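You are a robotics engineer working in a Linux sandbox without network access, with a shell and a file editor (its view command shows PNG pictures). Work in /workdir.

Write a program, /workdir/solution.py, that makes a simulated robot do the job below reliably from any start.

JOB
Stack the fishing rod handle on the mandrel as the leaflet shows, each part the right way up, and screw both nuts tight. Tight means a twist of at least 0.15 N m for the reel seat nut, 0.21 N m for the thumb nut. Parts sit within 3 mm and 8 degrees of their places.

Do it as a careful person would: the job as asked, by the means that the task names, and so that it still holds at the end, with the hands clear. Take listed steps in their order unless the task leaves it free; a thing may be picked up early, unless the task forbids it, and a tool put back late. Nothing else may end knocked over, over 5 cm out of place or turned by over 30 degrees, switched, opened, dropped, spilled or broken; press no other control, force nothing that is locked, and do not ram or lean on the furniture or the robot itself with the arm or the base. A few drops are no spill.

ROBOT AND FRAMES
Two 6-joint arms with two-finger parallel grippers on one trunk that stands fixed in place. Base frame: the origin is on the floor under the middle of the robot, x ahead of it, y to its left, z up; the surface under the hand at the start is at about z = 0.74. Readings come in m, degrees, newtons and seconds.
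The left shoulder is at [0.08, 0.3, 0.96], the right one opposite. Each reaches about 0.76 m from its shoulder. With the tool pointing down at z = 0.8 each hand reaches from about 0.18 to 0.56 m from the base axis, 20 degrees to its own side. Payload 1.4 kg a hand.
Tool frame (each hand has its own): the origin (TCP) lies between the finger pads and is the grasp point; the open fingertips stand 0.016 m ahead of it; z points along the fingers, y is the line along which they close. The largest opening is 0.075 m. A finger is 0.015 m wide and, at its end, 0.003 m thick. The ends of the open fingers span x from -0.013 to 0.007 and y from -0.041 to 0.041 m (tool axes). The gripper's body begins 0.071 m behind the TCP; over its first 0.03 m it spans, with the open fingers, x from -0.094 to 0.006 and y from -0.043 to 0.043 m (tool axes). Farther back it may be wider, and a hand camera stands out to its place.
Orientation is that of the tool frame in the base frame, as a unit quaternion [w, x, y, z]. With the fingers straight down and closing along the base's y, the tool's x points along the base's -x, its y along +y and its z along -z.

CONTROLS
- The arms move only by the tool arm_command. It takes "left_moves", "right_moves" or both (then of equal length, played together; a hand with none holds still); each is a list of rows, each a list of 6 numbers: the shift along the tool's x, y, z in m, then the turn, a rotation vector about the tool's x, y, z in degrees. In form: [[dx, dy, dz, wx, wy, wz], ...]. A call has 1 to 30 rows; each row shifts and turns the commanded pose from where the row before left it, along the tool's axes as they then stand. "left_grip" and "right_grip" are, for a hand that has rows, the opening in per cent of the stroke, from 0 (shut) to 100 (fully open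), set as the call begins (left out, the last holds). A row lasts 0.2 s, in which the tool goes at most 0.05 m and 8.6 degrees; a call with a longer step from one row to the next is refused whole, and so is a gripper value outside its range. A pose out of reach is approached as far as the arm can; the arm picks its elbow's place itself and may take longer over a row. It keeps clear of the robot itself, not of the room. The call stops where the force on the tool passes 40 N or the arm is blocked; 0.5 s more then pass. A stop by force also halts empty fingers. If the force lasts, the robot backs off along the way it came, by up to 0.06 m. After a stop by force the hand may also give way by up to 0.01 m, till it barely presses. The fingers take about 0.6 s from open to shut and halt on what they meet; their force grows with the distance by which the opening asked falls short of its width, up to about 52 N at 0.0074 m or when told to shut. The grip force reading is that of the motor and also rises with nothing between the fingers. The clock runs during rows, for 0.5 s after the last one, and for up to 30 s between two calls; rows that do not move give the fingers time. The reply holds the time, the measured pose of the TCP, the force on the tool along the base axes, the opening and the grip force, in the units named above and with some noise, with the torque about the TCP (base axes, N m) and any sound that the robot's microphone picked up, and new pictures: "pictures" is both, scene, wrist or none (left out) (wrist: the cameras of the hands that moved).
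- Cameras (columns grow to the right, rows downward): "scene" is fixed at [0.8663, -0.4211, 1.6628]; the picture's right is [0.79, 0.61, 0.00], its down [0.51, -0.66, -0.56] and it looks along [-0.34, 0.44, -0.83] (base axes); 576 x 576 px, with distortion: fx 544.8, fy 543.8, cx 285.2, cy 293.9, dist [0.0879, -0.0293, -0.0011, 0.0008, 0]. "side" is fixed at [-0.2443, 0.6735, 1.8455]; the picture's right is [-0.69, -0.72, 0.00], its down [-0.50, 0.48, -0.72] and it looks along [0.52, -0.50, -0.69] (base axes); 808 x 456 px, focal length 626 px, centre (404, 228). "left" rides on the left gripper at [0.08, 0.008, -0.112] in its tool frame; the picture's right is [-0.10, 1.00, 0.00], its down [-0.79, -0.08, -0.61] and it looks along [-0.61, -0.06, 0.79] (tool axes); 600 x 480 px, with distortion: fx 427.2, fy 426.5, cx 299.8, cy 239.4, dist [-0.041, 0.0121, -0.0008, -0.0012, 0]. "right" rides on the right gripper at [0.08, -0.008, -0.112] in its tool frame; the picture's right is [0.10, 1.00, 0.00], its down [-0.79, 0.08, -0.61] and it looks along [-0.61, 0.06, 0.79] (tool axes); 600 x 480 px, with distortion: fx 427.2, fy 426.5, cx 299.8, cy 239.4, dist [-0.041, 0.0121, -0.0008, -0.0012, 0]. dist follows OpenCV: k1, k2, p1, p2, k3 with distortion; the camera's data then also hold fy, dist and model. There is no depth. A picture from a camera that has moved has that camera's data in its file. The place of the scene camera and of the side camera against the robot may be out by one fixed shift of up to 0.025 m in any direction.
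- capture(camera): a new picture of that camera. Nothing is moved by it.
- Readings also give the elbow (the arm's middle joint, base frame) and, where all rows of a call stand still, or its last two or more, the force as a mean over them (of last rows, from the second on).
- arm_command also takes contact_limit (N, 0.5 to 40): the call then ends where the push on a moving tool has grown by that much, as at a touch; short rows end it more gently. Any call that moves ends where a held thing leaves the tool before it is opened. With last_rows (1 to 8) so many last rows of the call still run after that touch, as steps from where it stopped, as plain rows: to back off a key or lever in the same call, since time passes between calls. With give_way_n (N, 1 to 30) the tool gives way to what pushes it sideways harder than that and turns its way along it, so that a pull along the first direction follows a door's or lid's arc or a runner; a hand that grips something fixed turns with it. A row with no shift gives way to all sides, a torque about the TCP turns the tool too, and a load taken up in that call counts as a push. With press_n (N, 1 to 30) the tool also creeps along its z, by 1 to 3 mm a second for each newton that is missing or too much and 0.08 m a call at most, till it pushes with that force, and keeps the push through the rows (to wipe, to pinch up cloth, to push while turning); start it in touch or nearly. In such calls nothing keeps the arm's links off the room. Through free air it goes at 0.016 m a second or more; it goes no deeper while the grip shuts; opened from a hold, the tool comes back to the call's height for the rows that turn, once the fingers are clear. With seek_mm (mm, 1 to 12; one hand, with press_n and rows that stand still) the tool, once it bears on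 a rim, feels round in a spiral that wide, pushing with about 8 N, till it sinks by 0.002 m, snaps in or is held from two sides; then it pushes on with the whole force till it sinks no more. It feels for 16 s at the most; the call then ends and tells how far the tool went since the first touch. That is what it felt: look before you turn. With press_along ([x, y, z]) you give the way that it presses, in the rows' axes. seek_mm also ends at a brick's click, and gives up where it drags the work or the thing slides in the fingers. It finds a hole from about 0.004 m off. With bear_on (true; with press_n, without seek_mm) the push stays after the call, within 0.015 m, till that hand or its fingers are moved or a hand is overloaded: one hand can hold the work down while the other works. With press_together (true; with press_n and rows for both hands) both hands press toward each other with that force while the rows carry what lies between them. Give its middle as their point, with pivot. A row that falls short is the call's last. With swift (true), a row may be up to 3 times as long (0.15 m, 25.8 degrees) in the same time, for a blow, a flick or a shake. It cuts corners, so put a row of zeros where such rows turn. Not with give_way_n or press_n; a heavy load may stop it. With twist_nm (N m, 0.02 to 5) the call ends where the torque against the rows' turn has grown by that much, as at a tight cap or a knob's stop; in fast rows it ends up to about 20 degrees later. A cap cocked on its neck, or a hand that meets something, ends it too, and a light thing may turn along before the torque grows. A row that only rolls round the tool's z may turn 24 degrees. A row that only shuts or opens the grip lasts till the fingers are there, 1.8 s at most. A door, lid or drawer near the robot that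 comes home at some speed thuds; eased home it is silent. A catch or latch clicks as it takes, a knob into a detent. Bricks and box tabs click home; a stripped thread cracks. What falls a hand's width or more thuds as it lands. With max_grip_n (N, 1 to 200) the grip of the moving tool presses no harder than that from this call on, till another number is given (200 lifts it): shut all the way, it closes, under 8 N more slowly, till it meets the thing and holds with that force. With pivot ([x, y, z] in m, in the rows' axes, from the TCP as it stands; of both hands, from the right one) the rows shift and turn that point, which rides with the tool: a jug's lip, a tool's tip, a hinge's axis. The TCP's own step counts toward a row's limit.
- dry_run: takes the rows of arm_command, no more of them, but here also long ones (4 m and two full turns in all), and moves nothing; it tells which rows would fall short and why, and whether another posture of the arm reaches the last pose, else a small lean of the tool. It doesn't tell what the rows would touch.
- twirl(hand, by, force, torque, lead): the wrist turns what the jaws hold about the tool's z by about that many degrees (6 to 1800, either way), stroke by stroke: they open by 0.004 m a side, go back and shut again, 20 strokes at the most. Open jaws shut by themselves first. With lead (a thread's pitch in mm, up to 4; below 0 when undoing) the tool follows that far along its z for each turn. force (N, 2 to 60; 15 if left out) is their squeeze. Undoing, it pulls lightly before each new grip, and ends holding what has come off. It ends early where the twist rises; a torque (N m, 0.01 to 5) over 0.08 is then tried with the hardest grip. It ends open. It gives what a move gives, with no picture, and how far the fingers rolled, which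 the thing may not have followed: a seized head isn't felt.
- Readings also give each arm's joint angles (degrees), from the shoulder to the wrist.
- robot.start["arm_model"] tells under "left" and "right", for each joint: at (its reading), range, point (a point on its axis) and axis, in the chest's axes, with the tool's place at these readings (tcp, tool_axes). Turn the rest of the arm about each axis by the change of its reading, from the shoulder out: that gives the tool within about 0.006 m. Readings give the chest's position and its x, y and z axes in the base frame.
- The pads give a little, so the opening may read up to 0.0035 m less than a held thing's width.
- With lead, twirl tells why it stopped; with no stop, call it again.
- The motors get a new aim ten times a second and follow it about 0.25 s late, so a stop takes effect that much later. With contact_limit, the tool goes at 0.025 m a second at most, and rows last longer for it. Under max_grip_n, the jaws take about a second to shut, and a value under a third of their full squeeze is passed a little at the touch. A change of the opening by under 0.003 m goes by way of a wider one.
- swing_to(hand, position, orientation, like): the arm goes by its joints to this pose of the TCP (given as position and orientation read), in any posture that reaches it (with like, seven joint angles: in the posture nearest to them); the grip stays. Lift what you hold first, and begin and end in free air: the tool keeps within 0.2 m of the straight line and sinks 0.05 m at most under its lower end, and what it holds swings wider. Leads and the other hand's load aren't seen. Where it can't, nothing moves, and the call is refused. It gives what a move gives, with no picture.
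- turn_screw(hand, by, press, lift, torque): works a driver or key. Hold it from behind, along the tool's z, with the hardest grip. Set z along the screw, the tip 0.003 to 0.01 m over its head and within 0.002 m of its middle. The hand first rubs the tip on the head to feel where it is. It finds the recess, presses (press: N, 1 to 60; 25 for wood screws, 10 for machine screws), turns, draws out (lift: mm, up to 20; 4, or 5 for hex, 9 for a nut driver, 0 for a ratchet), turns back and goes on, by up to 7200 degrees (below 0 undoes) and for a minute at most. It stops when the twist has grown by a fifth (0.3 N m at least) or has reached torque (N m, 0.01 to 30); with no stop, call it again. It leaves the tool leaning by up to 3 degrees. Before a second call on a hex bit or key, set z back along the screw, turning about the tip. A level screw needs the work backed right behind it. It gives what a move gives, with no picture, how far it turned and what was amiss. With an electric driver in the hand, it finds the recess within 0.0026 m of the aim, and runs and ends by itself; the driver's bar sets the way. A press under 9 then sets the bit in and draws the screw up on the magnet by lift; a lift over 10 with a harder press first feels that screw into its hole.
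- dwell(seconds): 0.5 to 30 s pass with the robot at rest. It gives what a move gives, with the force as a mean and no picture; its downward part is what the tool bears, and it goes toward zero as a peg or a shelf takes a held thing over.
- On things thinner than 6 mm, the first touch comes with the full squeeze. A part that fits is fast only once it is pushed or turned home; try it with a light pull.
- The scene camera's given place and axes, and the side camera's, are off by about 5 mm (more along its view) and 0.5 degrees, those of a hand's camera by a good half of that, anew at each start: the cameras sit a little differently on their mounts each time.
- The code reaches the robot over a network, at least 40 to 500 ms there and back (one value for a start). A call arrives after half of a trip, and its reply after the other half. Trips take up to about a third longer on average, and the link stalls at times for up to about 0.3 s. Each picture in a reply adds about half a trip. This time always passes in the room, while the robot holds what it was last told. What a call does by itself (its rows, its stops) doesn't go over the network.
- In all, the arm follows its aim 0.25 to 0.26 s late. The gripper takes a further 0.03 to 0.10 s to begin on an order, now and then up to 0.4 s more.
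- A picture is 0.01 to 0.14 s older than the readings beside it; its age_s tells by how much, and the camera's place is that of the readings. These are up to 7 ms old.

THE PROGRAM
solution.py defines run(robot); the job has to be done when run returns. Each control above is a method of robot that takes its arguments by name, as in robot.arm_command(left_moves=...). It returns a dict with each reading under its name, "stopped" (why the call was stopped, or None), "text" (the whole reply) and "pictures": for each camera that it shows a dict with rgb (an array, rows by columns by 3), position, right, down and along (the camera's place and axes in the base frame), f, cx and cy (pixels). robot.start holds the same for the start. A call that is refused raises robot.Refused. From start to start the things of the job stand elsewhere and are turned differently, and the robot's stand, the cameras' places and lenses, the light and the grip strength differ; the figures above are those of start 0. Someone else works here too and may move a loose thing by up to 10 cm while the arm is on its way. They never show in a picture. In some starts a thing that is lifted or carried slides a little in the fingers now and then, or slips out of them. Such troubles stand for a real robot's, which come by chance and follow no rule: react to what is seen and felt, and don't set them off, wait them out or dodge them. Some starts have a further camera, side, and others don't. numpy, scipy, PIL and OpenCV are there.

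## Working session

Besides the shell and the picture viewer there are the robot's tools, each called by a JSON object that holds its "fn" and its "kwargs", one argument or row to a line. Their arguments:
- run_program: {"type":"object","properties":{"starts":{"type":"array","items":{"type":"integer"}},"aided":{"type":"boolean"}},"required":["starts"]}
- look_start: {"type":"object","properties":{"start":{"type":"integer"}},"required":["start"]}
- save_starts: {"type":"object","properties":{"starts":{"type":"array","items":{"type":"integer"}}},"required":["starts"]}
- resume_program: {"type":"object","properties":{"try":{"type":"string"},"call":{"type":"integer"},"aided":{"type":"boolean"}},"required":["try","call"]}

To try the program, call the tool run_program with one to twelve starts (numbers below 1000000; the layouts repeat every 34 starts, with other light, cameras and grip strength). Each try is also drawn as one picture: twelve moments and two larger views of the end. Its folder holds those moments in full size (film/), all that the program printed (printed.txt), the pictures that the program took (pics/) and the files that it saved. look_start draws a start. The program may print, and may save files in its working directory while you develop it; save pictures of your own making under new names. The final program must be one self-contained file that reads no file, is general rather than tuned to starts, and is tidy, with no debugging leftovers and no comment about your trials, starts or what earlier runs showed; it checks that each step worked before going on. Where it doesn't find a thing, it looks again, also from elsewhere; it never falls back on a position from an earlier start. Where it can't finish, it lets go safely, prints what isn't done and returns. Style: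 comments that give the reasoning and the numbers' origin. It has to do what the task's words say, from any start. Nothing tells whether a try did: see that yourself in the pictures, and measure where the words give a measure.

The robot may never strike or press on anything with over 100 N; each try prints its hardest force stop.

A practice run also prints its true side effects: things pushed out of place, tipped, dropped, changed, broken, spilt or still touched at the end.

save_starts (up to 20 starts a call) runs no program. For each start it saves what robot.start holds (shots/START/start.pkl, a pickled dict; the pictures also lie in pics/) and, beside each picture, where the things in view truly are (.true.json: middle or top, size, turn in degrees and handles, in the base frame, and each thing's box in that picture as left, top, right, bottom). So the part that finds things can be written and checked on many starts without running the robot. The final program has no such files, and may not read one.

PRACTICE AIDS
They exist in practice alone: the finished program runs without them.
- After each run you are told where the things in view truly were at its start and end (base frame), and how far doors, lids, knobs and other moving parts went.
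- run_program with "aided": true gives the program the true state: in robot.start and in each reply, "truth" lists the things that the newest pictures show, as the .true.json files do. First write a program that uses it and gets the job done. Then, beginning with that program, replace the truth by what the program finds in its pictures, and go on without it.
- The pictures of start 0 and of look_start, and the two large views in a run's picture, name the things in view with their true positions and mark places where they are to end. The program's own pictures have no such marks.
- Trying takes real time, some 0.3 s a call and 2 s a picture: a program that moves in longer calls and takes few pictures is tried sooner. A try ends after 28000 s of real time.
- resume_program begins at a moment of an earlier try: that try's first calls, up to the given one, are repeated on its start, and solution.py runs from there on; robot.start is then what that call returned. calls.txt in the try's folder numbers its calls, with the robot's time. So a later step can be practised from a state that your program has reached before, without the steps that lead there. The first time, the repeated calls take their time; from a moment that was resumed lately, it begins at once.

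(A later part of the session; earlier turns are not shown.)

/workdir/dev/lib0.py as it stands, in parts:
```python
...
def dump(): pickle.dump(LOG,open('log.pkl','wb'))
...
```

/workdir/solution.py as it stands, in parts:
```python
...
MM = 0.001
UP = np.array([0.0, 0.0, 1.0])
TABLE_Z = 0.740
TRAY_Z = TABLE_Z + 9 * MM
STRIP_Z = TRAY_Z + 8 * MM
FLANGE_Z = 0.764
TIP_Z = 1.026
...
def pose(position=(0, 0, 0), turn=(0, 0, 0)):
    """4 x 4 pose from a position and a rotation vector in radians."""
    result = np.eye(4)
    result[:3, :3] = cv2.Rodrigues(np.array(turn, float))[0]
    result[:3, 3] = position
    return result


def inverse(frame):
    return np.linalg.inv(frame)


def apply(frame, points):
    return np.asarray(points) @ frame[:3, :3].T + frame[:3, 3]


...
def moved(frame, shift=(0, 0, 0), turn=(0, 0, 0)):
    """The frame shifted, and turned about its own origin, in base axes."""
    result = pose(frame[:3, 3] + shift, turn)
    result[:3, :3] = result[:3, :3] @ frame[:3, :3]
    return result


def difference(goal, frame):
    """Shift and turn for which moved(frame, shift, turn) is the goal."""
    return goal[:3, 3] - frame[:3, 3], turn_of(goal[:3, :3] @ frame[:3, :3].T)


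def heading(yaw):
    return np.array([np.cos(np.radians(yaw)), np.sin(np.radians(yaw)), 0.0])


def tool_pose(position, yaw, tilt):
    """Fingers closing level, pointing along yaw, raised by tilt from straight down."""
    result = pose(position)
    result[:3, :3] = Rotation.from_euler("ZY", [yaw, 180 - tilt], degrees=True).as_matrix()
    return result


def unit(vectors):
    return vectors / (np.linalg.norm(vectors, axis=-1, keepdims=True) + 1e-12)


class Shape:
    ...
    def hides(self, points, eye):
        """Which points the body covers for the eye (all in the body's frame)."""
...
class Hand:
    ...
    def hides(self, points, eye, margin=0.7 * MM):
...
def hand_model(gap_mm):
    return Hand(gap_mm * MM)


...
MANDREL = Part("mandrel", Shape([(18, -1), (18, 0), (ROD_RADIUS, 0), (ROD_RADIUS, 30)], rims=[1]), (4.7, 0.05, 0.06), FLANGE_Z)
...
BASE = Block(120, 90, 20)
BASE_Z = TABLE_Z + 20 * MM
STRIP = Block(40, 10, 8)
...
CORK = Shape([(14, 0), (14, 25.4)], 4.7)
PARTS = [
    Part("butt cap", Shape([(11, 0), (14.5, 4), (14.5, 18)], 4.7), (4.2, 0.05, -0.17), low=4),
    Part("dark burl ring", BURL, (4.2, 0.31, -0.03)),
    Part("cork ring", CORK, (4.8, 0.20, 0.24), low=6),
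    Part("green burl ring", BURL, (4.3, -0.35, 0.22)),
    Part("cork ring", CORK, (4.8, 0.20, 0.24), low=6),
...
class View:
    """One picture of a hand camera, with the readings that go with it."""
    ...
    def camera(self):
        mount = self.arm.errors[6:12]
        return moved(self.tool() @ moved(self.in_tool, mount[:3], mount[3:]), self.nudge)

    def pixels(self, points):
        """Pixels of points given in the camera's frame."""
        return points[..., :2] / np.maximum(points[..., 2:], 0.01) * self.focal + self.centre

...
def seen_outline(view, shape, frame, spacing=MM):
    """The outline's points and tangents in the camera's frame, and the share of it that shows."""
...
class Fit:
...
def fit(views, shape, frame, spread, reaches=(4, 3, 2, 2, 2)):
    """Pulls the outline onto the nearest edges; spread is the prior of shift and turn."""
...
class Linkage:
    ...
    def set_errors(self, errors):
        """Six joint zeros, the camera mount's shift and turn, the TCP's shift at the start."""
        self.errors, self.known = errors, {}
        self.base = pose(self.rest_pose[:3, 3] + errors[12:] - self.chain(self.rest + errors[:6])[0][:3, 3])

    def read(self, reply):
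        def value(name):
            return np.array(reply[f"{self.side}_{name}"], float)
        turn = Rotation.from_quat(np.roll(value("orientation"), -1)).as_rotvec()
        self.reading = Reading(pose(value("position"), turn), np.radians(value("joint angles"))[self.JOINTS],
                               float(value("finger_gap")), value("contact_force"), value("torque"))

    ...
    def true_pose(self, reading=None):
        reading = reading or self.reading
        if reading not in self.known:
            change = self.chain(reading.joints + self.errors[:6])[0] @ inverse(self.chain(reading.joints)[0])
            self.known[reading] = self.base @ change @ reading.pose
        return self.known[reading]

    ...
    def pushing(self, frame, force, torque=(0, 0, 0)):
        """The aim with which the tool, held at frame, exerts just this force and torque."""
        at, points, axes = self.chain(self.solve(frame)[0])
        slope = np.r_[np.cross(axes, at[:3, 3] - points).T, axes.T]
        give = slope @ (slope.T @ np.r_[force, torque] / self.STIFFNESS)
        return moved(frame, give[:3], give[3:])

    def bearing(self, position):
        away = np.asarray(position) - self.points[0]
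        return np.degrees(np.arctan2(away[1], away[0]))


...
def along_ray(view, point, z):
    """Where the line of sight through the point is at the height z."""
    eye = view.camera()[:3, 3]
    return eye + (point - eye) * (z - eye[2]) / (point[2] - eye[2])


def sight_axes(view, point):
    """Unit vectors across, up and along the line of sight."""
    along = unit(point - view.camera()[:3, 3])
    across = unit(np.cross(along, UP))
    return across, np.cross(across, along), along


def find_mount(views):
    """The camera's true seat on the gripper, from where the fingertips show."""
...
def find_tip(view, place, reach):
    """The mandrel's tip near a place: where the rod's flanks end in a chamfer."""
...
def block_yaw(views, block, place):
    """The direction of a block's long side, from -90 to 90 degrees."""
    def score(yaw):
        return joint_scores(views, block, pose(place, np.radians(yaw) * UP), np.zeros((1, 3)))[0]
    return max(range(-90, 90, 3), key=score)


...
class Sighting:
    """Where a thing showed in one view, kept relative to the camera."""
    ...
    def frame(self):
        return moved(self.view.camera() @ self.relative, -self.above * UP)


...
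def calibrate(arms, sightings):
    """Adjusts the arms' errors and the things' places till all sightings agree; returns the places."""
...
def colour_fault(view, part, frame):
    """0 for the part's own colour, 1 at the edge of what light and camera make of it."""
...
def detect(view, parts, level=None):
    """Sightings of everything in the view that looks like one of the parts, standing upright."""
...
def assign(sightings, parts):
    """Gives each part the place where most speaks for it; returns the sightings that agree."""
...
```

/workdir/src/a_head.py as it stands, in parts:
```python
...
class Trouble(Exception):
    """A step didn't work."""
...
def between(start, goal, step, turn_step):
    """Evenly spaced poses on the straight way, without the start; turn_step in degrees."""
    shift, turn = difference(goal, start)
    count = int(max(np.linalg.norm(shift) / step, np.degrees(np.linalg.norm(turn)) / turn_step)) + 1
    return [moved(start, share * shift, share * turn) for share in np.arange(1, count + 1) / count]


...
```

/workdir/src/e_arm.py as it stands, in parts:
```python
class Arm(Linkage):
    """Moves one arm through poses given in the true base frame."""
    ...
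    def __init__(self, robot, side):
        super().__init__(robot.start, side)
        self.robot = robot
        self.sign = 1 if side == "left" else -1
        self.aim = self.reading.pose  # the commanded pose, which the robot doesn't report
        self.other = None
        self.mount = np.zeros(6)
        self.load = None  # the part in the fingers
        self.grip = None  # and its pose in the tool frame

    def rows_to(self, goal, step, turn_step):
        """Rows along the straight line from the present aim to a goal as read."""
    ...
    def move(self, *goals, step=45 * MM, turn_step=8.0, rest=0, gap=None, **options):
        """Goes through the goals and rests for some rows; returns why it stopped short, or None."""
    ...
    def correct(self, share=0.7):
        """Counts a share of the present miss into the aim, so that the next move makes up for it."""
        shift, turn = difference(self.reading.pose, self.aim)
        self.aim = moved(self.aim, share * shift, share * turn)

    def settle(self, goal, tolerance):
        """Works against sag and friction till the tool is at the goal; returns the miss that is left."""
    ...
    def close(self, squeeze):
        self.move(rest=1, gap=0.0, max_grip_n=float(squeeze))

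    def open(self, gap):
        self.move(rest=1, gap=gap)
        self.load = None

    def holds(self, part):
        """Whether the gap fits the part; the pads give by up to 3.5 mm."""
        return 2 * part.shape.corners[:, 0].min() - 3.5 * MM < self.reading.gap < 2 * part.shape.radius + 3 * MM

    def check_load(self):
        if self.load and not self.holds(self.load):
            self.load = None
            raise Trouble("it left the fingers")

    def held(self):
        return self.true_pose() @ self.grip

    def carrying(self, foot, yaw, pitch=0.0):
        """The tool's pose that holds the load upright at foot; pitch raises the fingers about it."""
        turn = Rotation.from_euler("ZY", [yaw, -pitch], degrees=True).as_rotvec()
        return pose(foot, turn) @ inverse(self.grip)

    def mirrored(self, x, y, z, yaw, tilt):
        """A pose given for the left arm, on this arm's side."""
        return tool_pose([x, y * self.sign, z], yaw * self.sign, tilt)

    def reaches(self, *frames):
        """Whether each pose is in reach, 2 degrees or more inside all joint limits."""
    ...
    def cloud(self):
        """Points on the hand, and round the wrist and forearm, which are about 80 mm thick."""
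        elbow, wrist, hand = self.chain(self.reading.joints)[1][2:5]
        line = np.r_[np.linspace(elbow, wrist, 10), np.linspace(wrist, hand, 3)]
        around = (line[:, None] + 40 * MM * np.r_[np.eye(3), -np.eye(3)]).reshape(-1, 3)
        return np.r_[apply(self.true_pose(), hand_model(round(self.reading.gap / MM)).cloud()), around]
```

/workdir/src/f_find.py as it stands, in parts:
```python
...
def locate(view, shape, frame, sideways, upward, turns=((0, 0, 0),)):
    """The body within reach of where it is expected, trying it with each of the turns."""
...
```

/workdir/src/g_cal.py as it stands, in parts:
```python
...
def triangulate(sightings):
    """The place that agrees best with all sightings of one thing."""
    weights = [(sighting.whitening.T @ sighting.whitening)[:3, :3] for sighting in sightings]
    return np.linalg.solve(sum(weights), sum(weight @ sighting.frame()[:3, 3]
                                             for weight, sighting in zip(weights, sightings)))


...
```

```bash
cd /workdir && cat > src/h_bench.py <<'E'


# ---------------------------------------------------------------- the bench

def cheapest(options, penalty):
    """Of (cost, option) pairs, the total and the option with the least cost plus penalty."""
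    best = np.inf, None
    for cost, option in sorted(options, key=lambda pair: pair[0]):
        if cost >= best[0]:
            break
        best = min(best, (cost + penalty(option), option), key=lambda pair: pair[0])
    if best[1] is None:
        raise Trouble("out of reach")
    return best


def drawn_back(frame, back, up=0.0):
    """The tool's pose moved level against the way its fingers point, and up."""
    return moved(frame, back * unit(np.cross(UP, frame[:3, 1])) + up * UP)


class Obstacles:
    """Clouds of points that a hand has to keep clear of."""

    def __init__(self, clouds):
        self.points = np.vstack(clouds)
        self.firsts = np.cumsum([0] + [len(cloud) for cloud in clouds[:-1]])

    def crowding(self, frame, gap, margin, carrier=None):
        """0 with the margin kept to all things, 1 for each at half of it, 8 for each that is touched."""
        hand = hand_model(round(gap / MM))
        points = apply(inverse(frame), self.points)
        distance = hand.distance(points)
        if carrier and carrier.load:
            distance = np.minimum(distance, carrier.load.shape.distance(apply(inverse(carrier.grip), points)))
        # With the fingers raised, the camera hangs about as low as their tips.
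        over_tray = apply(frame, hand.pieces[-1])[:, 2].min() - TRAY_Z
        rooms = np.r_[np.minimum.reduceat(distance, self.firsts), over_tray]
        return (np.maximum(2 - 2 * rooms / margin, 0) ** 3).sum()


# Poses as x, y, z, yaw, tilt for the left arm. From the lookouts the two cameras cover the
# bench, and each joint turns far enough for its error to show.
LOOKOUTS = [(0.40, 0.32, 0.94, 0, 25), (0.36, 0.30, 0.90, -10, 45), (0.30, 0.30, 0.90, 15, 0),
            (0.33, 0.19, 0.95, 25, 25), (0.30, 0.20, 0.92, -45, 5), (0.36, 0.20, 0.96, -40, 28),
            (0.40, 0.24, 0.95, -85, 20)]
PARKED = (0.32, 0.34, 0.95, 0, 30)


class Bench:
    """Knows what stands where, finds it again, and gets the hands round it."""

    def __init__(self, robot):
        self.robot = robot
        self.left, self.right = self.arms = Arm(robot, "left"), Arm(robot, "right")
        self.left.other, self.right.other = self.right, self.left
        self.places = {}  # the foot of each thing that isn't in a hand
        self.blocks = []  # clouds of the mandrel's base and the strips

    def on_axis(self, z):
        return np.r_[self.places[MANDREL][:2], z]

    def things(self, but):
        return [(ROD if part is MANDREL else part.shape, foot) for part, foot in self.places.items() if part not in but]

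    def obstacles(self, but=(), hand=None):
        clouds = self.blocks + [shape.cloud() + foot for shape, foot in self.things(but)]
        return Obstacles(clouds + ([hand.cloud()] if hand else []))

    def look(self, arm, *at):
        """A new view, in which all known things but those looked at count as screens."""
        picture = self.robot.capture(camera=arm.side)["pictures"][arm.side]
        return View(arm, picture, arm.other, self.things(at))

    def travel(self, arm, goal, gap=None):
        """Goes through free air: straight if that is clear, else drawn back or over things."""
        obstacles = self.obstacles(hand=arm.other)
        widest = max(arm.reading.gap, gap or 0)

        def ways_out(frame):
            # At 0.90 m a hand passes over all loose parts, at 1.07 m over the mandrel.
            rises = sorted({max(z - frame[2, 3], 0) for z in (0, 0.90, 1.07)})
            return [drawn_back(frame, back, up) for back in (0, 80 * MM) for up in rises]

        exits, entries = ways_out(arm.true_pose()), ways_out(goal)
        stops = exits + entries

        @lru_cache(maxsize=None)
        def leg(start, end):
            return between(stops[start], stops[end], 15 * MM, 6) if start != end else []

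        @lru_cache(maxsize=None)
        def leg_penalty(start, end):
            if not arm.reaches(*leg(start, end)[:-1 if end == len(exits) else None][::-5]):
                return np.inf
            return sum(obstacles.crowding(frame, widest, 30 * MM, arm) for frame in leg(start, end))

        routes = [((0, a), (a, b), (b, len(exits))) for a in range(len(exits)) for b in range(len(exits), len(stops))]
        cost, route = cheapest([(0.2 * sum(len(leg(*ends)) for ends in route), route) for route in routes],
                               lambda route: sum(leg_penalty(*ends) for ends in route))
        say("travel", arm.side, route, round(cost, 1), [round(leg_penalty(*e), 1) for e in route])  #DEV
        stopped = arm.move(*[stops[end] for start, end in route if start != end], step=35 * MM, rest=1, gap=gap)
        arm.check_load()
        if stopped:
            raise Trouble(stopped)
        arm.correct()

    def park(self, arm):
        self.go_and_wait(arm, arm.mirrored(*PARKED))

    def go_and_wait(self, arm, goal):
        """Takes an empty hand to a pose, unless it is about there."""
        shift, turn = difference(goal, arm.true_pose())
        if np.linalg.norm(shift) > 15 * MM or np.linalg.norm(turn) > np.radians(5):
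            self.travel(arm, goal, arm.WIDEST)

    def survey(self):
        """Finds the kit, and calibrates both arms on it."""
        views = []
        for arm in self.arms:
            own = [self.look(arm)]
            for lookout in LOOKOUTS:
                arm.move(arm.mirrored(*lookout), rest=1)
                own.append(self.look(arm))
            arm.move(arm.mirrored(*PARKED))
            arm.mount = find_mount(own)
            arm.set_errors(np.r_[np.zeros(6), arm.mount, np.zeros(3)])
            views += own
        kit = PARTS + [MANDREL]
        found = [detect(view, kit) for view in views]
        # At first the views disagree by centimetres, too much to tell the two cork rings apart.
        calibrate(self.arms, [seen for own in found for seen in assign(own, kit) if seen.part.shape is not CORK])
        sightings = assign(sum(found, []), kit)
        self.places = calibrate(self.arms, sightings)[0]
        say("missing", [p.name for p in kit if p not in self.places])  #DEV
        if MANDREL not in self.places:
            raise Trouble("no mandrel was seen from any lookout")
        self.add_block(views, BASE, self.on_axis(BASE_Z))
        for arm in self.arms:
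            sightings += self.circle_mandrel(arm)
        self.places = calibrate(self.arms, sightings)[0]
        keep(self, "survey", sightings)  #DEV
        for part in PARTS:
            if part not in self.places:
                views.append(self.search(part))
            if self.places[part][2] > STRIP_Z - 3 * MM:
                self.add_block(views, STRIP, self.places[part])

    def add_block(self, views, block, place):
        self.blocks.append(apply(pose(place, np.radians(block_yaw(views, block, place)) * UP), block.cloud()))

    def circle_mandrel(self, arm):
        """Sightings of the upright rod's foot and tip, from the postures that the work needs."""
        sightings = []
        for turn, z in ((35, 0.87), (35, 1.04), (0, 1.04), (-35, 1.04), (-35, 0.87)):
            yaw = arm.bearing(self.on_axis(z)) - turn * arm.sign
            self.travel(arm, tool_pose(self.on_axis(z) - 70 * MM * heading(yaw), yaw, 52))
            view = self.look(arm, MANDREL)
            if z > TIP_Z:
                seen, above = find_tip(view, self.on_axis(TIP_Z), 12 * MM), TIP_Z - FLANGE_Z
            else:
                flange = locate(view, MANDREL.shape, pose(self.places[MANDREL]), 10 * MM, 10 * MM)
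                seen, above = fit([view], ROD, flange.frame, [2 * MM] * 3 + [0.01] * 3), 0.0
            show(view, "mandrel", (TIP.shape if above else MANDREL.shape, seen))  #DEV
            if seen.score > 0.5:
                sightings.append(Sighting(view, MANDREL, seen, above, plumb=True))
        self.park(arm)
        return sightings

    def search(self, part):
        """Looks for a part: from three sides where it or its neighbour was, then all over the bench."""
        known = [other for other in PARTS if other in self.places and self.places[other][2] < BASE_Z + 2 * MM]
        hint = self.places[min(known, key=lambda other: abs(other.stacked - part.stacked), default=MANDREL)]
        self.places.pop(part, None)
        spots = [np.array([x, y, TRAY_Z]) for x in (0.36, 0.55) for y in (-0.36, -0.18, 0.0, 0.18, 0.36)]
        spots.sort(key=lambda spot: np.linalg.norm(spot - hint))
        for spot, turn in [(hint, 0), (hint, 40), (hint, -40)] + [(spot, turn) for turn in (0, 40) for spot in spots]:
            arm = self.left if spot[1] > 0 else self.right
            yaw = arm.bearing(spot) - turn * arm.sign
            lookout = tool_pose(np.r_[spot[:2], 0.88] - 90 * MM * heading(yaw), yaw, 18)
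            if not arm.reaches(lookout) or self.obstacles().crowding(lookout, arm.WIDEST, 30 * MM):
                continue
            self.make_room(arm, spot)
            self.travel(arm, lookout, arm.WIDEST)
            view = self.look(arm)
            found = [(seen.score, along_ray(view, seen.frame()[:3, 3], level))
                     for level in {TABLE_Z, TRAY_Z, BASE_Z, part.level} for seen in detect(view, [part], level)]
            found = [(score - 10 * abs(foot[2] - part.level), foot) for score, foot in found
                     if score > 0.72 and self.is_free(foot)]
            say("search", part.name, spot * 1e3, turn, [(round(s, 2), f * 1e3) for s, f in found])  #DEV
            if found:
                self.places[part] = max(found, key=lambda pair: pair[0])[1]
                return view
        raise Trouble(f"no {part.name} stands upright in sight")

    def is_free(self, foot):
        """Whether a sighting there can't be one of the things already known."""
        return all(np.linalg.norm((foot - place)[:2]) > 20 * MM for place in self.places.values())
E
cat > src/i_job.py <<'E'


# ------------------------------------------------------------------ picking

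ROD_CLEARING_TILT = 57  # from this tilt on, the gripper's body passes behind the rod


def grasp_pose(foot, low, yaw, tilt):
    """The tool with its fingertips' lower corner 1 mm past an upright axis and low mm over foot."""
    return tool_pose(foot + MM * (heading(yaw) + low * UP), yaw, tilt) @ pose([-5.5 * MM, 0, -16 * MM])


def hover_pose(foot, yaw):
    """From here the camera looks down at about 37 degrees on a part, below the fingertips."""
    return tool_pose(foot - 35 * MM * heading(yaw) + 80 * MM * UP, yaw, 36)


def plan_pick(bench, part, failed):
    """The arm, yaw and tilt with the most room round the part, and a free view of it."""
    foot, obstacles = bench.places[part], bench.obstacles(but=[part])
    near = [(shape, at) for shape, at in bench.things([part]) if np.linalg.norm(at - foot) < 0.16]

    def cost(arm, yaw, tilt):
        again = sum(arm is before and abs(yaw - was) < 10 for before, was, _ in failed)
        stretch = np.linalg.norm(foot - arm.points[0])
        return abs(yaw - arm.bearing(foot)) / 100 + max(52 - tilt, 0) / 20 + abs(52 - tilt) / 60 + 3 * stretch + again

    def penalty(plan):
        arm, yaw, tilt = plan
        grasp, hover = grasp_pose(foot, part.low, yaw, tilt), hover_pose(foot, yaw)
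        over_tip = bench.on_axis(TIP_Z + 20 * MM)
        if not arm.reaches(grasp, hover, grasp_pose(over_tip, part.low, arm.bearing(over_tip), tilt)):
            return np.inf
        eye = apply(grasp, [80 * MM, 0, -112 * MM]) + 18 * MM * UP
        hidden = sum(shape.hides(part.shape.cloud() + foot - at, eye - at).mean() for shape, at in near)
        return (2 * hidden + obstacles.crowding(hover, part.opening, 25 * MM)
                + max(obstacles.crowding(grasp, gap, 14 * MM) for gap in (part.opening, 2 * part.shape.radius)))

    plans = [(arm, arm.bearing(foot) + turn, tilt) for arm in bench.arms if foot[1] * arm.sign > -0.12
             for turn in range(-66, 67, 6) for tilt in (58, 52, 49, 46, 40)]
    total, plan = cheapest([(cost(*plan), plan) for plan in plans], penalty)
    say("plan", plan[0].side, round(plan[1]), round(plan[1] - plan[0].bearing(foot)), plan[2], round(penalty(plan), 2))  #DEV
    return plan


def sight(bench, arm, part, foot, reach):
    """A sighting of the part near foot; someone may have moved it while the arm was on its way."""
    view = bench.look(arm, part)
    seen = locate(view, part.shape, pose(foot), reach, 10 * MM)
    fault = colour_fault(view, part, seen.frame)
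    show(view, f"c{fault:.1f}", (part.shape, seen))  #DEV
    say("sight", round(seen.score, 2), round(fault, 2), (seen.frame[:3, 3] - foot) * 1e3)  #DEV
    if seen.score - 0.05 * fault < 0.55:
        raise Trouble("it isn't where it was")
    return Sighting(view, part, seen)


def pick(bench, part, arm, yaw, tilt):
    foot = bench.places[part]
    bench.make_room(arm, foot)
    bench.travel(arm, hover_pose(foot, yaw), part.opening)
    steep = sight(bench, arm, part, foot, 10 * MM)
    foot = along_ray(steep.view, steep.frame()[:3, 3], foot[2])
    try:
        # The second view is nearly level, and tells the part's height as this arm has it.
        arm.settle(grasp_pose(foot, part.low + 18, yaw, tilt), 4 * MM)
        foot = triangulate([steep, sight(bench, arm, part, foot, 5 * MM)])
        say("foot", foot * 1e3, (foot - bench.places[part]) * 1e3)  #DEV
        keep(bench, "foot", foot)  #DEV
        surprise, bench.places[part] = np.linalg.norm(foot - bench.places[part]), foot
        if surprise > 10 * MM:
            raise Trouble("it stands elsewhere than planned")
        arm.settle(grasp_pose(foot, part.low + 4, yaw, tilt), 1.5 * MM)
        if arm.settle(grasp_pose(foot, part.low, yaw, tilt), 1.5 * MM) > 5 * MM:
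            raise Trouble("the fingers don't get down round it")
        arm.close(part.squeeze)
        if not arm.holds(part):
            arm.open(part.opening)
            raise Trouble("the fingers didn't close on it")
        # Closing centres the part between the fingers.
        tool = arm.true_pose()
        foot = foot + tool[:3, 1] * (tool[:3, 1] @ (tool[:3, 3] - foot))
        arm.load, arm.grip = part, inverse(tool) @ pose(foot, np.radians(yaw) * UP)
        arm.origin = bench.places.pop(part), yaw
    finally:
        arm.move(drawn_back(arm.true_pose(), 0, 45 * MM), step=15 * MM)
    arm.check_load()


def put_back(bench, arm):
    """Stands the load where it was picked up."""
    part, (foot, yaw) = arm.load, arm.origin
    bench.make_room(arm, foot)
    bench.travel(arm, arm.carrying(foot + 45 * MM * UP, yaw))
    arm.move(arm.carrying(foot, yaw), step=8 * MM)
    arm.open(part.opening)
    bench.places[part] = foot
    arm.move(arm.carrying(foot + 45 * MM * UP, yaw), step=15 * MM)


# ----------------------------------------------------------------- stacking

def tilt_of(frame):
    return np.degrees(np.arccos(-frame[2, 2]))


def pitch_needed(arm, foot):
    """By how much the fingers must rise for the gripper's body, 66 mm behind the TCP, to miss the rod."""
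    tool = arm.carrying(foot, 0)
    if (TIP_Z - tool[2, 3]) * -tool[2, 2] < 64 * MM:
        return 0.0
    return max(ROD_CLEARING_TILT - tilt_of(tool), 0.0)


def watch_pose(bench, arm, yaw):
    """Where the other hand's camera sees the tip from below, square to the working hand."""
    yaw += 90 * arm.sign
    return tool_pose(bench.on_axis(0.975) - 110 * MM * heading(yaw), yaw, 50)


def plan_stacking(bench, arm):
    """The yaw at which the hand has most room, down at the load's place in the stack."""
    part = arm.load
    home = bench.on_axis(part.home_z)
    obstacles = bench.obstacles(but=[MANDREL] + PARTS[:PARTS.index(part)])

    def penalty(yaw):
        release = arm.carrying(home, yaw, pitch_needed(arm, home))
        if not (arm.reaches(release, arm.carrying(bench.on_axis(TIP_Z + 10 * MM), yaw))
                and arm.other.reaches(watch_pose(bench, arm, yaw))):
            return 20.0
        return sum(obstacles.crowding(drawn_back(release, back, back), part.opening, 14 * MM) for back in (0, 20 * MM))

    return cheapest([(abs(turn) / 50, arm.bearing(home) + turn) for turn in range(-30, 31, 10)], penalty)[1]


def measure(bench, arm, post, top):
    """Updates the load's pose in the fingers; returns where this arm has the post's top.

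    Each camera tells only what lies across its line of sight, and it tells that against
    the post in the same picture, so the error in the camera's own place drops out.
    """
    shape = arm.load.shape
    own, side = (bench.look(hand, MANDREL, SEAT) for hand in (arm, arm.other))
    misses = []
    for view in own, side:
        across = sight_axes(view, top)[0]
        seen = locate(view, post.shape, pose(top), 5 * MM, 2 * MM)
        misses.append(across * (across @ (seen.frame[:3, 3] - top)) * (seen.score > 0.45))
        view.post = seen  #DEV
    top = top + misses[0]
    side.nudge = misses[0] - misses[1]
    # Between flat pads a part can slide, and turn about the line along which they close.
    pitches = np.radians(np.arange(-20, 21, 5))[:, None] * arm.true_pose()[:3, 1]
    front = locate(own, shape, arm.held(), 3 * MM, 7 * MM, pitches)
    flank = locate(side, shape, front.frame, 7 * MM, 2.5 * MM)
    across, up, _ = sight_axes(side, top)
    shift = flank.frame[:3, 3] - front.frame[:3, 3]
    side.nudge = side.nudge - up * (up @ shift)
    both = fit([own, side], shape, moved(front.frame, across * (across @ shift)), [MM] * 3 + [0.05] * 3, (2, 2, 1.5))
    change = difference(both.frame, arm.held())  #DEV
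    say("measure", np.array([own.post.score, side.post.score, front.score, flank.score, both.score]) * 100, np.array(misses)[:, :2].ravel() * 1e3, change[0] * 1e3, np.degrees(change[1]))  #DEV
    keep(bench, "held", (both.frame, top))  #DEV
    for view in own, side: show(view, "held", (shape, both), (post.shape, Fit(pose(top), view.post.score, None)))  #DEV
    if front.score < 0.5:
        raise Trouble("it sits askew in the fingers")
    arm.grip = inverse(arm.true_pose()) @ both.frame
    return top


def align(bench, arm, post, top, yaw):
    """Brings the load upright over the post; returns where this arm has the post's top."""
    for _ in range(3):
        before = arm.carrying(top + 7 * MM * UP, yaw)
        arm.settle(before, 2 * MM)
        arm.check_load()
        top = measure(bench, arm, post, top)
        shift, turn = difference(arm.carrying(top + 7 * MM * UP, yaw), before)
        if np.linalg.norm(shift) < 4 * MM and np.linalg.norm(turn) < np.radians(7):
            break
    arm.settle(arm.carrying(top + 3 * MM * UP, yaw), 0.7 * MM)
    return top


def wiggle(arm, frame, press, first, last, turns):
    """Presses down while a sideways force, growing from first to last (N), goes round."""
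    angles = np.arange(0, 360 * turns, 60)
    forces = [size * heading(angle) for size, angle in zip(np.linspace(first, last, len(angles)), angles)]
    arm.move(*[arm.pushing(frame, force - press * UP) for force in forces + [0.0]])


def slide(arm, top, yaw, until, pitch=0.0):
    """Takes the load's foot down over a post till it is that far below the top; tells if it got there."""
    def depth():
        return top[2] - arm.held()[2, 3]

    def path(down):
        # From 20 mm on, the post holds the part upright, so it turns between the pads.
        return arm.carrying(top - down * UP, yaw, np.interp(down, [20 * MM, 60 * MM], [0, pitch]))

    stalls = 0
    while depth() < until - 1.5 * MM:
        before = depth()
        if stalls == 0:
            # Short steps at the mouth: the arm gives about 3 mm for each newton.
            goal = min(until, max(before, 0) + (6 * MM if before < 9 * MM else 3 * before))
            arm.move(*[path(down) for down in np.arange(goal, before, -20 * MM)[::-1]],
                     step=np.clip(before / 2, 3 * MM, 21 * MM))
            stalls = int(depth() < (before + goal) / 2 if before > 9 * MM else depth() < goal - 2.2 * MM)
        elif stalls < 4:
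            wiggle(arm, path(before), *((1.5, 0.2, 1.2, 3) if stalls == 1 else (2.5, 1.0, 0.5 * stalls, 2)))
            stalls = 0 if depth() > max(before + 3 * MM, 6 * MM) else stalls + 1
        else:
            return False
        say("slide", round(before * 1e3, 1), round(depth() * 1e3, 1), round(until * 1e3, 1), stalls, (arm.held()[:2, 3] - top[:2]) * 1e3)  #DEV
        if not arm.holds(arm.load):
            return before > 6 * MM  # once on the post it slides home by itself
        if np.linalg.norm(arm.held()[:2, 3] - top[:2]) > 10 * MM:
            return False
    return True


def slip_over(bench, arm, post, top, yaw, end_z):
    """Slips the load over a post and down to end_z; returns where this arm has the post's top."""
    top = np.r_[top[:2], post.z]
    for _ in range(4):
        top = align(bench, arm, post, top, yaw)
        if slide(arm, top, yaw, post.z - end_z, pitch_needed(arm, bench.on_axis(end_z))):
            return top
        arm.move(arm.true_pose(), arm.carrying(top + 7 * MM * UP, yaw), step=8 * MM)
        arm.check_load()
    raise Trouble("it doesn't go on")


def stack(bench, arm):
    """Carries the load to the mandrel and down to its place; screws it tight if it is a nut."""
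    part = arm.load
    yaw = plan_stacking(bench, arm)
    bench.go_and_wait(arm.other, watch_pose(bench, arm, yaw))
    top = bench.on_axis(TIP_Z)
    bench.travel(arm, arm.carrying(top + 20 * MM * UP, yaw))
    post = BARREL if part.shape.bore > BARREL.shape.radius else TIP
    # Fingers that reach below a thin part let it go with their corners level with the stack.
    end_z = post.z - part.thread.lead_in * MM if part.thread else part.home_z + max(-part.low, 1.0) * MM
    try:
        if post is BARREL:
            top = slip_over(bench, arm, TIP, top, yaw, BARREL.z + 8 * MM)
        top = slip_over(bench, arm, post, top, yaw, end_z)
    except Trouble:
        if arm.load:
            arm.move(arm.carrying(np.r_[top[:2], TIP_Z + 20 * MM], yaw), step=10 * MM)
        else:
            let_go(arm, part)
        raise
    bench.places[part] = bench.on_axis(part.home_z)
    if part.thread:
        Screwing(bench, arm, part, top).run(yaw)
    else:
        let_go(arm, part)
    if not sits_home(bench, arm, part):
        say("NOT HOME")  #DEV


def let_go(arm, part):
    """Opens, and draws back slantwise so that the fingers leave the rod and the camera the table."""
    arm.open(part.opening)
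    arm.correct()
    arm.move(drawn_back(arm.true_pose(), 40 * MM, 25 * MM), step=15 * MM)


def sits_home(bench, arm, part):
    view = bench.look(arm, part, MANDREL)
    seen = locate(view, part.shape, pose(bench.on_axis(part.home_z)), 4 * MM, 4 * MM)
    show(view, "home", (part.shape, seen))  #DEV
    say("home", part.name, round(seen.score, 2), (seen.frame[:3, 3] - bench.on_axis(part.home_z)) * 1e3, round(colour_fault(view, part, seen.frame), 2))  #DEV
    return seen.score > 0.5 and abs(seen.frame[2, 3] - part.home_z) < 3 * MM


# ----------------------------------------------------------------- screwing

class Screwing:
    """Runs a nut down by swinging the whole hand round the rod, stroke by stroke."""

    def __init__(self, bench, arm, nut, top):
        self.bench, self.arm, self.nut = bench, arm, nut
        self.foot = top - nut.thread.lead_in * MM * UP
        swing = [yaw for yaw in arm.bearing(top) + np.arange(-55, 56, 5) if arm.reaches(self.at(yaw))]
        self.first, self.last = max(swing), min(swing)

    def at(self, yaw):
        return grasp_pose(self.foot, self.nut.low, yaw, 50 if self.nut.home_z < BARREL.z else 55)

    def arc(self, start, end):
        return np.linspace(start, end, int(abs(end - start) / 7.5) + 2)[1:]

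    def run(self, yaw):
        holder = self.arm.other if self.nut.home_z < BARREL.z else None
        try:
            if holder:
                self.hold_seat(holder)
            else:
                self.bench.park(self.arm.other)
            self.run_down(yaw)
        finally:
            let_go(self.arm, self.nut)
            if holder:
                holder.open(50 * MM)
                holder.move(drawn_back(holder.true_pose(), 60 * MM, 20 * MM), step=15 * MM)

    def hold_seat(self, holder):
        """The seat is loose on the rod: level fingers hold its collar, under the other hand."""
        yaw = -78 * holder.sign
        if holder.sign > 0:
            self.last = max(self.last, yaw + 88)
        else:
            self.first = min(self.first, yaw - 88)
        collar = self.bench.on_axis(SEAT.home_z)
        self.bench.travel(holder, drawn_back(grasp_pose(collar, 2.5, yaw, 88), 55 * MM, 10 * MM), 50 * MM)
        for low in 2.5, 4.0, 1.0:
            holder.settle(grasp_pose(collar, low, yaw, 88), 1.5 * MM)
            holder.close(200)
            say("holder gap", holder.reading.gap)  #DEV
            # The trim ring below is 4 mm wider than the collar, the insert above 2 mm narrower.
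            if -1.3 * MM < holder.reading.gap - 2 * SEAT.shape.radius < 2 * MM:
                return
            holder.open(50 * MM)
        raise Trouble("the seat's collar can't be held")

    def regrip(self, yaw, squeeze):
        """Opens, swings back from yaw to the stroke's beginning, and closes at the nut's present height."""
        arm = self.arm
        arm.open(2 * self.nut.shape.radius + 11 * MM)
        arm.move(*[self.at(angle) for angle in self.arc(yaw, self.first)])
        view = self.bench.look(arm, self.nut, MANDREL)
        seen = locate(view, self.nut.shape, pose(self.foot), 4 * MM, 2.5 * MM)
        show(view, "nut", (self.nut.shape, seen))  #DEV
        say("nut", round(seen.score, 2), (seen.frame[:3, 3] - self.foot) * 1e3, round((self.foot[2] - self.nut.home_z) * 1e3, 1), true_now(self.nut.name))  #DEV
        if seen.score > 0.5:
            self.foot[2] = max((self.foot[2] + seen.frame[2, 3]) / 2, self.nut.home_z - MM)
        if np.linalg.norm(difference(self.at(self.first), arm.true_pose())[0]) > 2 * MM:
            arm.settle(self.at(self.first), 1.5 * MM)
        arm.close(squeeze)

    def yaw_now(self):
        closing = self.arm.true_pose()[:3, 1]
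        return np.degrees(np.arctan2(-closing[0], closing[1]))

    def run_down(self, yaw):
        arm, thread = self.arm, self.nut.thread
        start_z = self.foot[2]
        arm.move(*[arm.pushing(arm.carrying(self.foot, angle), -2.5 * UP) for angle in self.arc(yaw, self.last)])
        # Twice the strokes that the thread's length needs: the nut lags the fingers a little.
        strokes = (start_z - self.nut.home_z) / (thread.pitch * MM) * 360 / (self.first - self.last)
        for _ in range(int(2 * strokes)):
            self.regrip(self.yaw_now(), RUNNING_SQUEEZE)
            press = 1.0 * (self.foot[2] > start_z - MM)
            stopped = arm.move(*[arm.pushing(self.at(angle), -press * UP) for angle in self.arc(self.first, self.last)],
                               twist_nm=0.15)
            self.foot[2] -= 0.9 * thread.pitch * MM * (self.first - self.yaw_now()) / 360
            say("stroke", round(self.first - self.yaw_now()), arm.reading.torque[2], stopped)  #DEV
            if stopped and self.tighten():
                if self.foot[2] > self.nut.home_z + 3 * MM:
                    raise Trouble("it is fast before its seat")
                return
        raise Trouble("it doesn't get tight")

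    def tighten(self):
        """Turns on with the hardest grip, 2 degrees at a time; tells whether the twist came."""
        self.regrip(self.yaw_now(), 200)
        for turned in range(2, 41, 2):
            self.arm.move(self.at(self.first - turned))
            say("tighten", turned, self.arm.reading.torque[2])  #DEV
            # The reading holds about 0.1 N m of joint friction; the rest is margin.
            if self.arm.reading.torque[2] > self.nut.thread.tight + 0.25:
                return True
        return False


# ------------------------------------------------------------------ the job

def fit_part(bench, part):
    """Gets one part from the bench onto the handle, starting over if a step fails."""
    failed = []
    for _ in range(5):
        say("==", part.name)  #DEV
        if part not in bench.places:
            bench.search(part)
        plan = plan_pick(bench, part, failed)
        arm = plan[0]
        try:
            pick(bench, part, *plan)
            return stack(bench, arm)
        except Trouble as trouble:
            print(f"{part.name}: {trouble}")
            if part in bench.places and bench.places[part][2] > BASE_Z + 2 * MM:
                raise
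            failed.append(plan)
            if arm.load:
                put_back(bench, arm)
            else:
                bench.search(part)
    raise Trouble("five attempts failed")


def run(robot):
    robot = spy(robot)  #DEV
    bench = Bench(robot)
    to_do = list(PARTS)
    try:
        bench.survey()
        while to_do:
            fit_part(bench, to_do[0])
            to_do.pop(0)
        print("All parts are stacked and both nuts are tight.")
    except (Trouble, robot.Refused) as trouble:
        print(f"Stopped: {trouble}. Not done: {', '.join(part.name for part in to_do)}.")
    for arm in bench.arms:
        try:
            if arm.load:
                put_back(bench, arm)
            bench.park(arm)
        except (Trouble, robot.Refused) as trouble:
            print(f"The {arm.side} hand isn't parked: {trouble}.")
E
python3 - <<'E'
s=open('/workdir/src/h_bench.py').read()
s=s.replace('''    def go_and_wait(''','''    def make_room(self, arm, spot):
        """Parks the other hand if it waits within a hand's length of where this one is to work."""
        if np.linalg.norm((arm.other.true_pose()[:3, 3] - spot)[:2]) < 0.24:
            self.park(arm.other)

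    def go_and_wait(''')
open('/workdir/src/h_bench.py','w').write(s)
s=open('/workdir/src/e_arm.py').read()
s=s.replace('''in the tool frame
''','''in the tool frame
        self.origin = None  # the foot and the yaw at which it was picked up
''',1)
open('/workdir/src/e_arm.py','w').write(s)
s=open('/workdir/src/i_job.py').read()
s=s.replace('''class Screwing:''','''RUNNING_SQUEEZE = 25  # N: enough for the twist to show when the nut seats


class Screwing:''')
open('/workdir/src/i_job.py','w').write(s)
E
cat > dev/dbg2.py <<'E'


import pickle as _pickle, time as _time, builtins as _b, os as _os
np.set_printoptions(precision=1,suppress=True,linewidth=200)
_f=open('out.txt','w'); _S=[None]; _k=open('keep.pkl','wb'); _c=open('crops.pkl','wb'); _part=['']
def say(*a):
    if a[0]=='==': _part[0]=a[1]
    _b.print(*a,file=_f,flush=True)
def print(*a): say('PRINT',*a); _b.print(*a)
def keep(bench,tag,data):
    if tag=='survey': data=([a.errors for a in bench.arms],[(p.name,f) for p,f in bench.places.items()],[(s.part.name,s.view.arm.side,s.above,s.frame()[:3,3]-bench.places[s.part],sight_axes(s.view,bench.places[s.part]+s.above*UP)) for s in data])
    _pickle.dump((tag,_S[0].n,_part[0],data),_k); _k.flush()
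def true_now(name): return [(t['centre'],t['yaw'],t['tilt']) for t in _S[0].truth if t['name']==name]
def show(view,text,*items,size=160):
    U=[view.pixels(seen_outline(view,sh,f.frame,1.5*MM)[0]) for sh,f in items]
    sh,f=items[0]; h=min(sh.height,.03); q=apply(inverse(view.camera()),apply(f.frame,[0,0,h/2-.004*(len(items)-1)])); c=view.pixels(q); half=view.focal[0]*.026/max(q[2],.05)
    k=size/2/half; A=np.array([[-k,0,size/2+k*c[0]],[0,-k,size/2+k*c[1]]])
    im=np.clip(cv2.warpAffine(view.rgb,A,(size,size),flags=cv2.INTER_CUBIC)*1.25,0,255).astype(np.uint8)
    for u,col in zip(U,[(255,0,255),(0,255,255)]):
        for p in u@A[:,:2].T+A[:,2]:
            if abs(p).max()<5000: cv2.circle(im,(int(p[0]*16),int(p[1]*16)),6,col,-1,cv2.LINE_AA,4)
    cv2.putText(im,f'{_S[0].n} {text} '+' '.join(f'{f.score*100:.0f}' for _,f in items),(2,11),0,0.38,(0,0,0),2,cv2.LINE_AA)
    cv2.putText(im,f'{_S[0].n} {text} '+' '.join(f'{f.score*100:.0f}' for _,f in items),(2,11),0,0.38,(255,255,0),1,cv2.LINE_AA)
    _pickle.dump((_S[0].n,text,_part[0],im),_c); _c.flush()
class _Spy:
    def __init__(s,r): s.r=r; s.start=r.start; s.Refused=r.Refused; s.n=0; s.t0=_time.time(); s.f=open('log.pkl','wb'); s.truth=[]; s.note('start',{},r.start)
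    def note(s,name,kw,rep):
        if rep.get('pictures'): s.truth=rep.get('truth',[])
        if _os.environ.get('NOLOG'): return
        q=dict(rep); q['pictures']={c:{**p,'rgb':cv2.imencode('.png',np.asarray(p['rgb']))[1]} for c,p in rep.get('pictures',{}).items()}
        _pickle.dump((name,kw,q),s.f); s.f.flush()
    def __getattr__(s,name):
        def call(**kw):
            rep=getattr(s.r,name)(**kw); s.n+=1; s.note(name,kw,rep)
            o=f'  #{s.n} {name[:3]} t{rep.get("time_s",0):.0f}/{_time.time()-s.t0:.0f}'
            for k in('left','right'):
                if k+'_moves' in kw and k+'_position' in rep: o+=f" {k[0].upper()}{len(kw[k+'_moves'])} {np.array(rep[k+'_position'])*1e3} F{np.array(rep[k+'_contact_force'])} Tz{rep[k+'_torque'][2]} g{rep[k+'_finger_gap']*1e3:.1f}/{rep[k+'_finger_force']:.0f}"
            extra=[l for l in rep['text'].split('\n') if not l.startswith(('time_s','left_','right_','chest','left joints','right joints','pictures','truth','taken','stops so far'))]
            say(o,*rep.get('pictures',{}),*extra)
            return rep
        return call
def spy(r): _S[0]=_Spy(r); return _S[0]
E
cat > dev/build.sh <<'E'
cd /workdir
if [ "$1" = final ]; then cat src/[a-z]_*.py | grep -v '#DEV$' > solution.py; else cat src/[a-z]_*.py dev/dbg2.py $1 > solution.py; fi
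E
df -h /workdir | tail -1; du -sh runs; free -g | head -2
```

```text
/dev/vda        252G  2.5G   79G   4% /
912M	runs
               total        used        free      shared  buff/cache   available
Mem:               3           0           3           0           0           3
```

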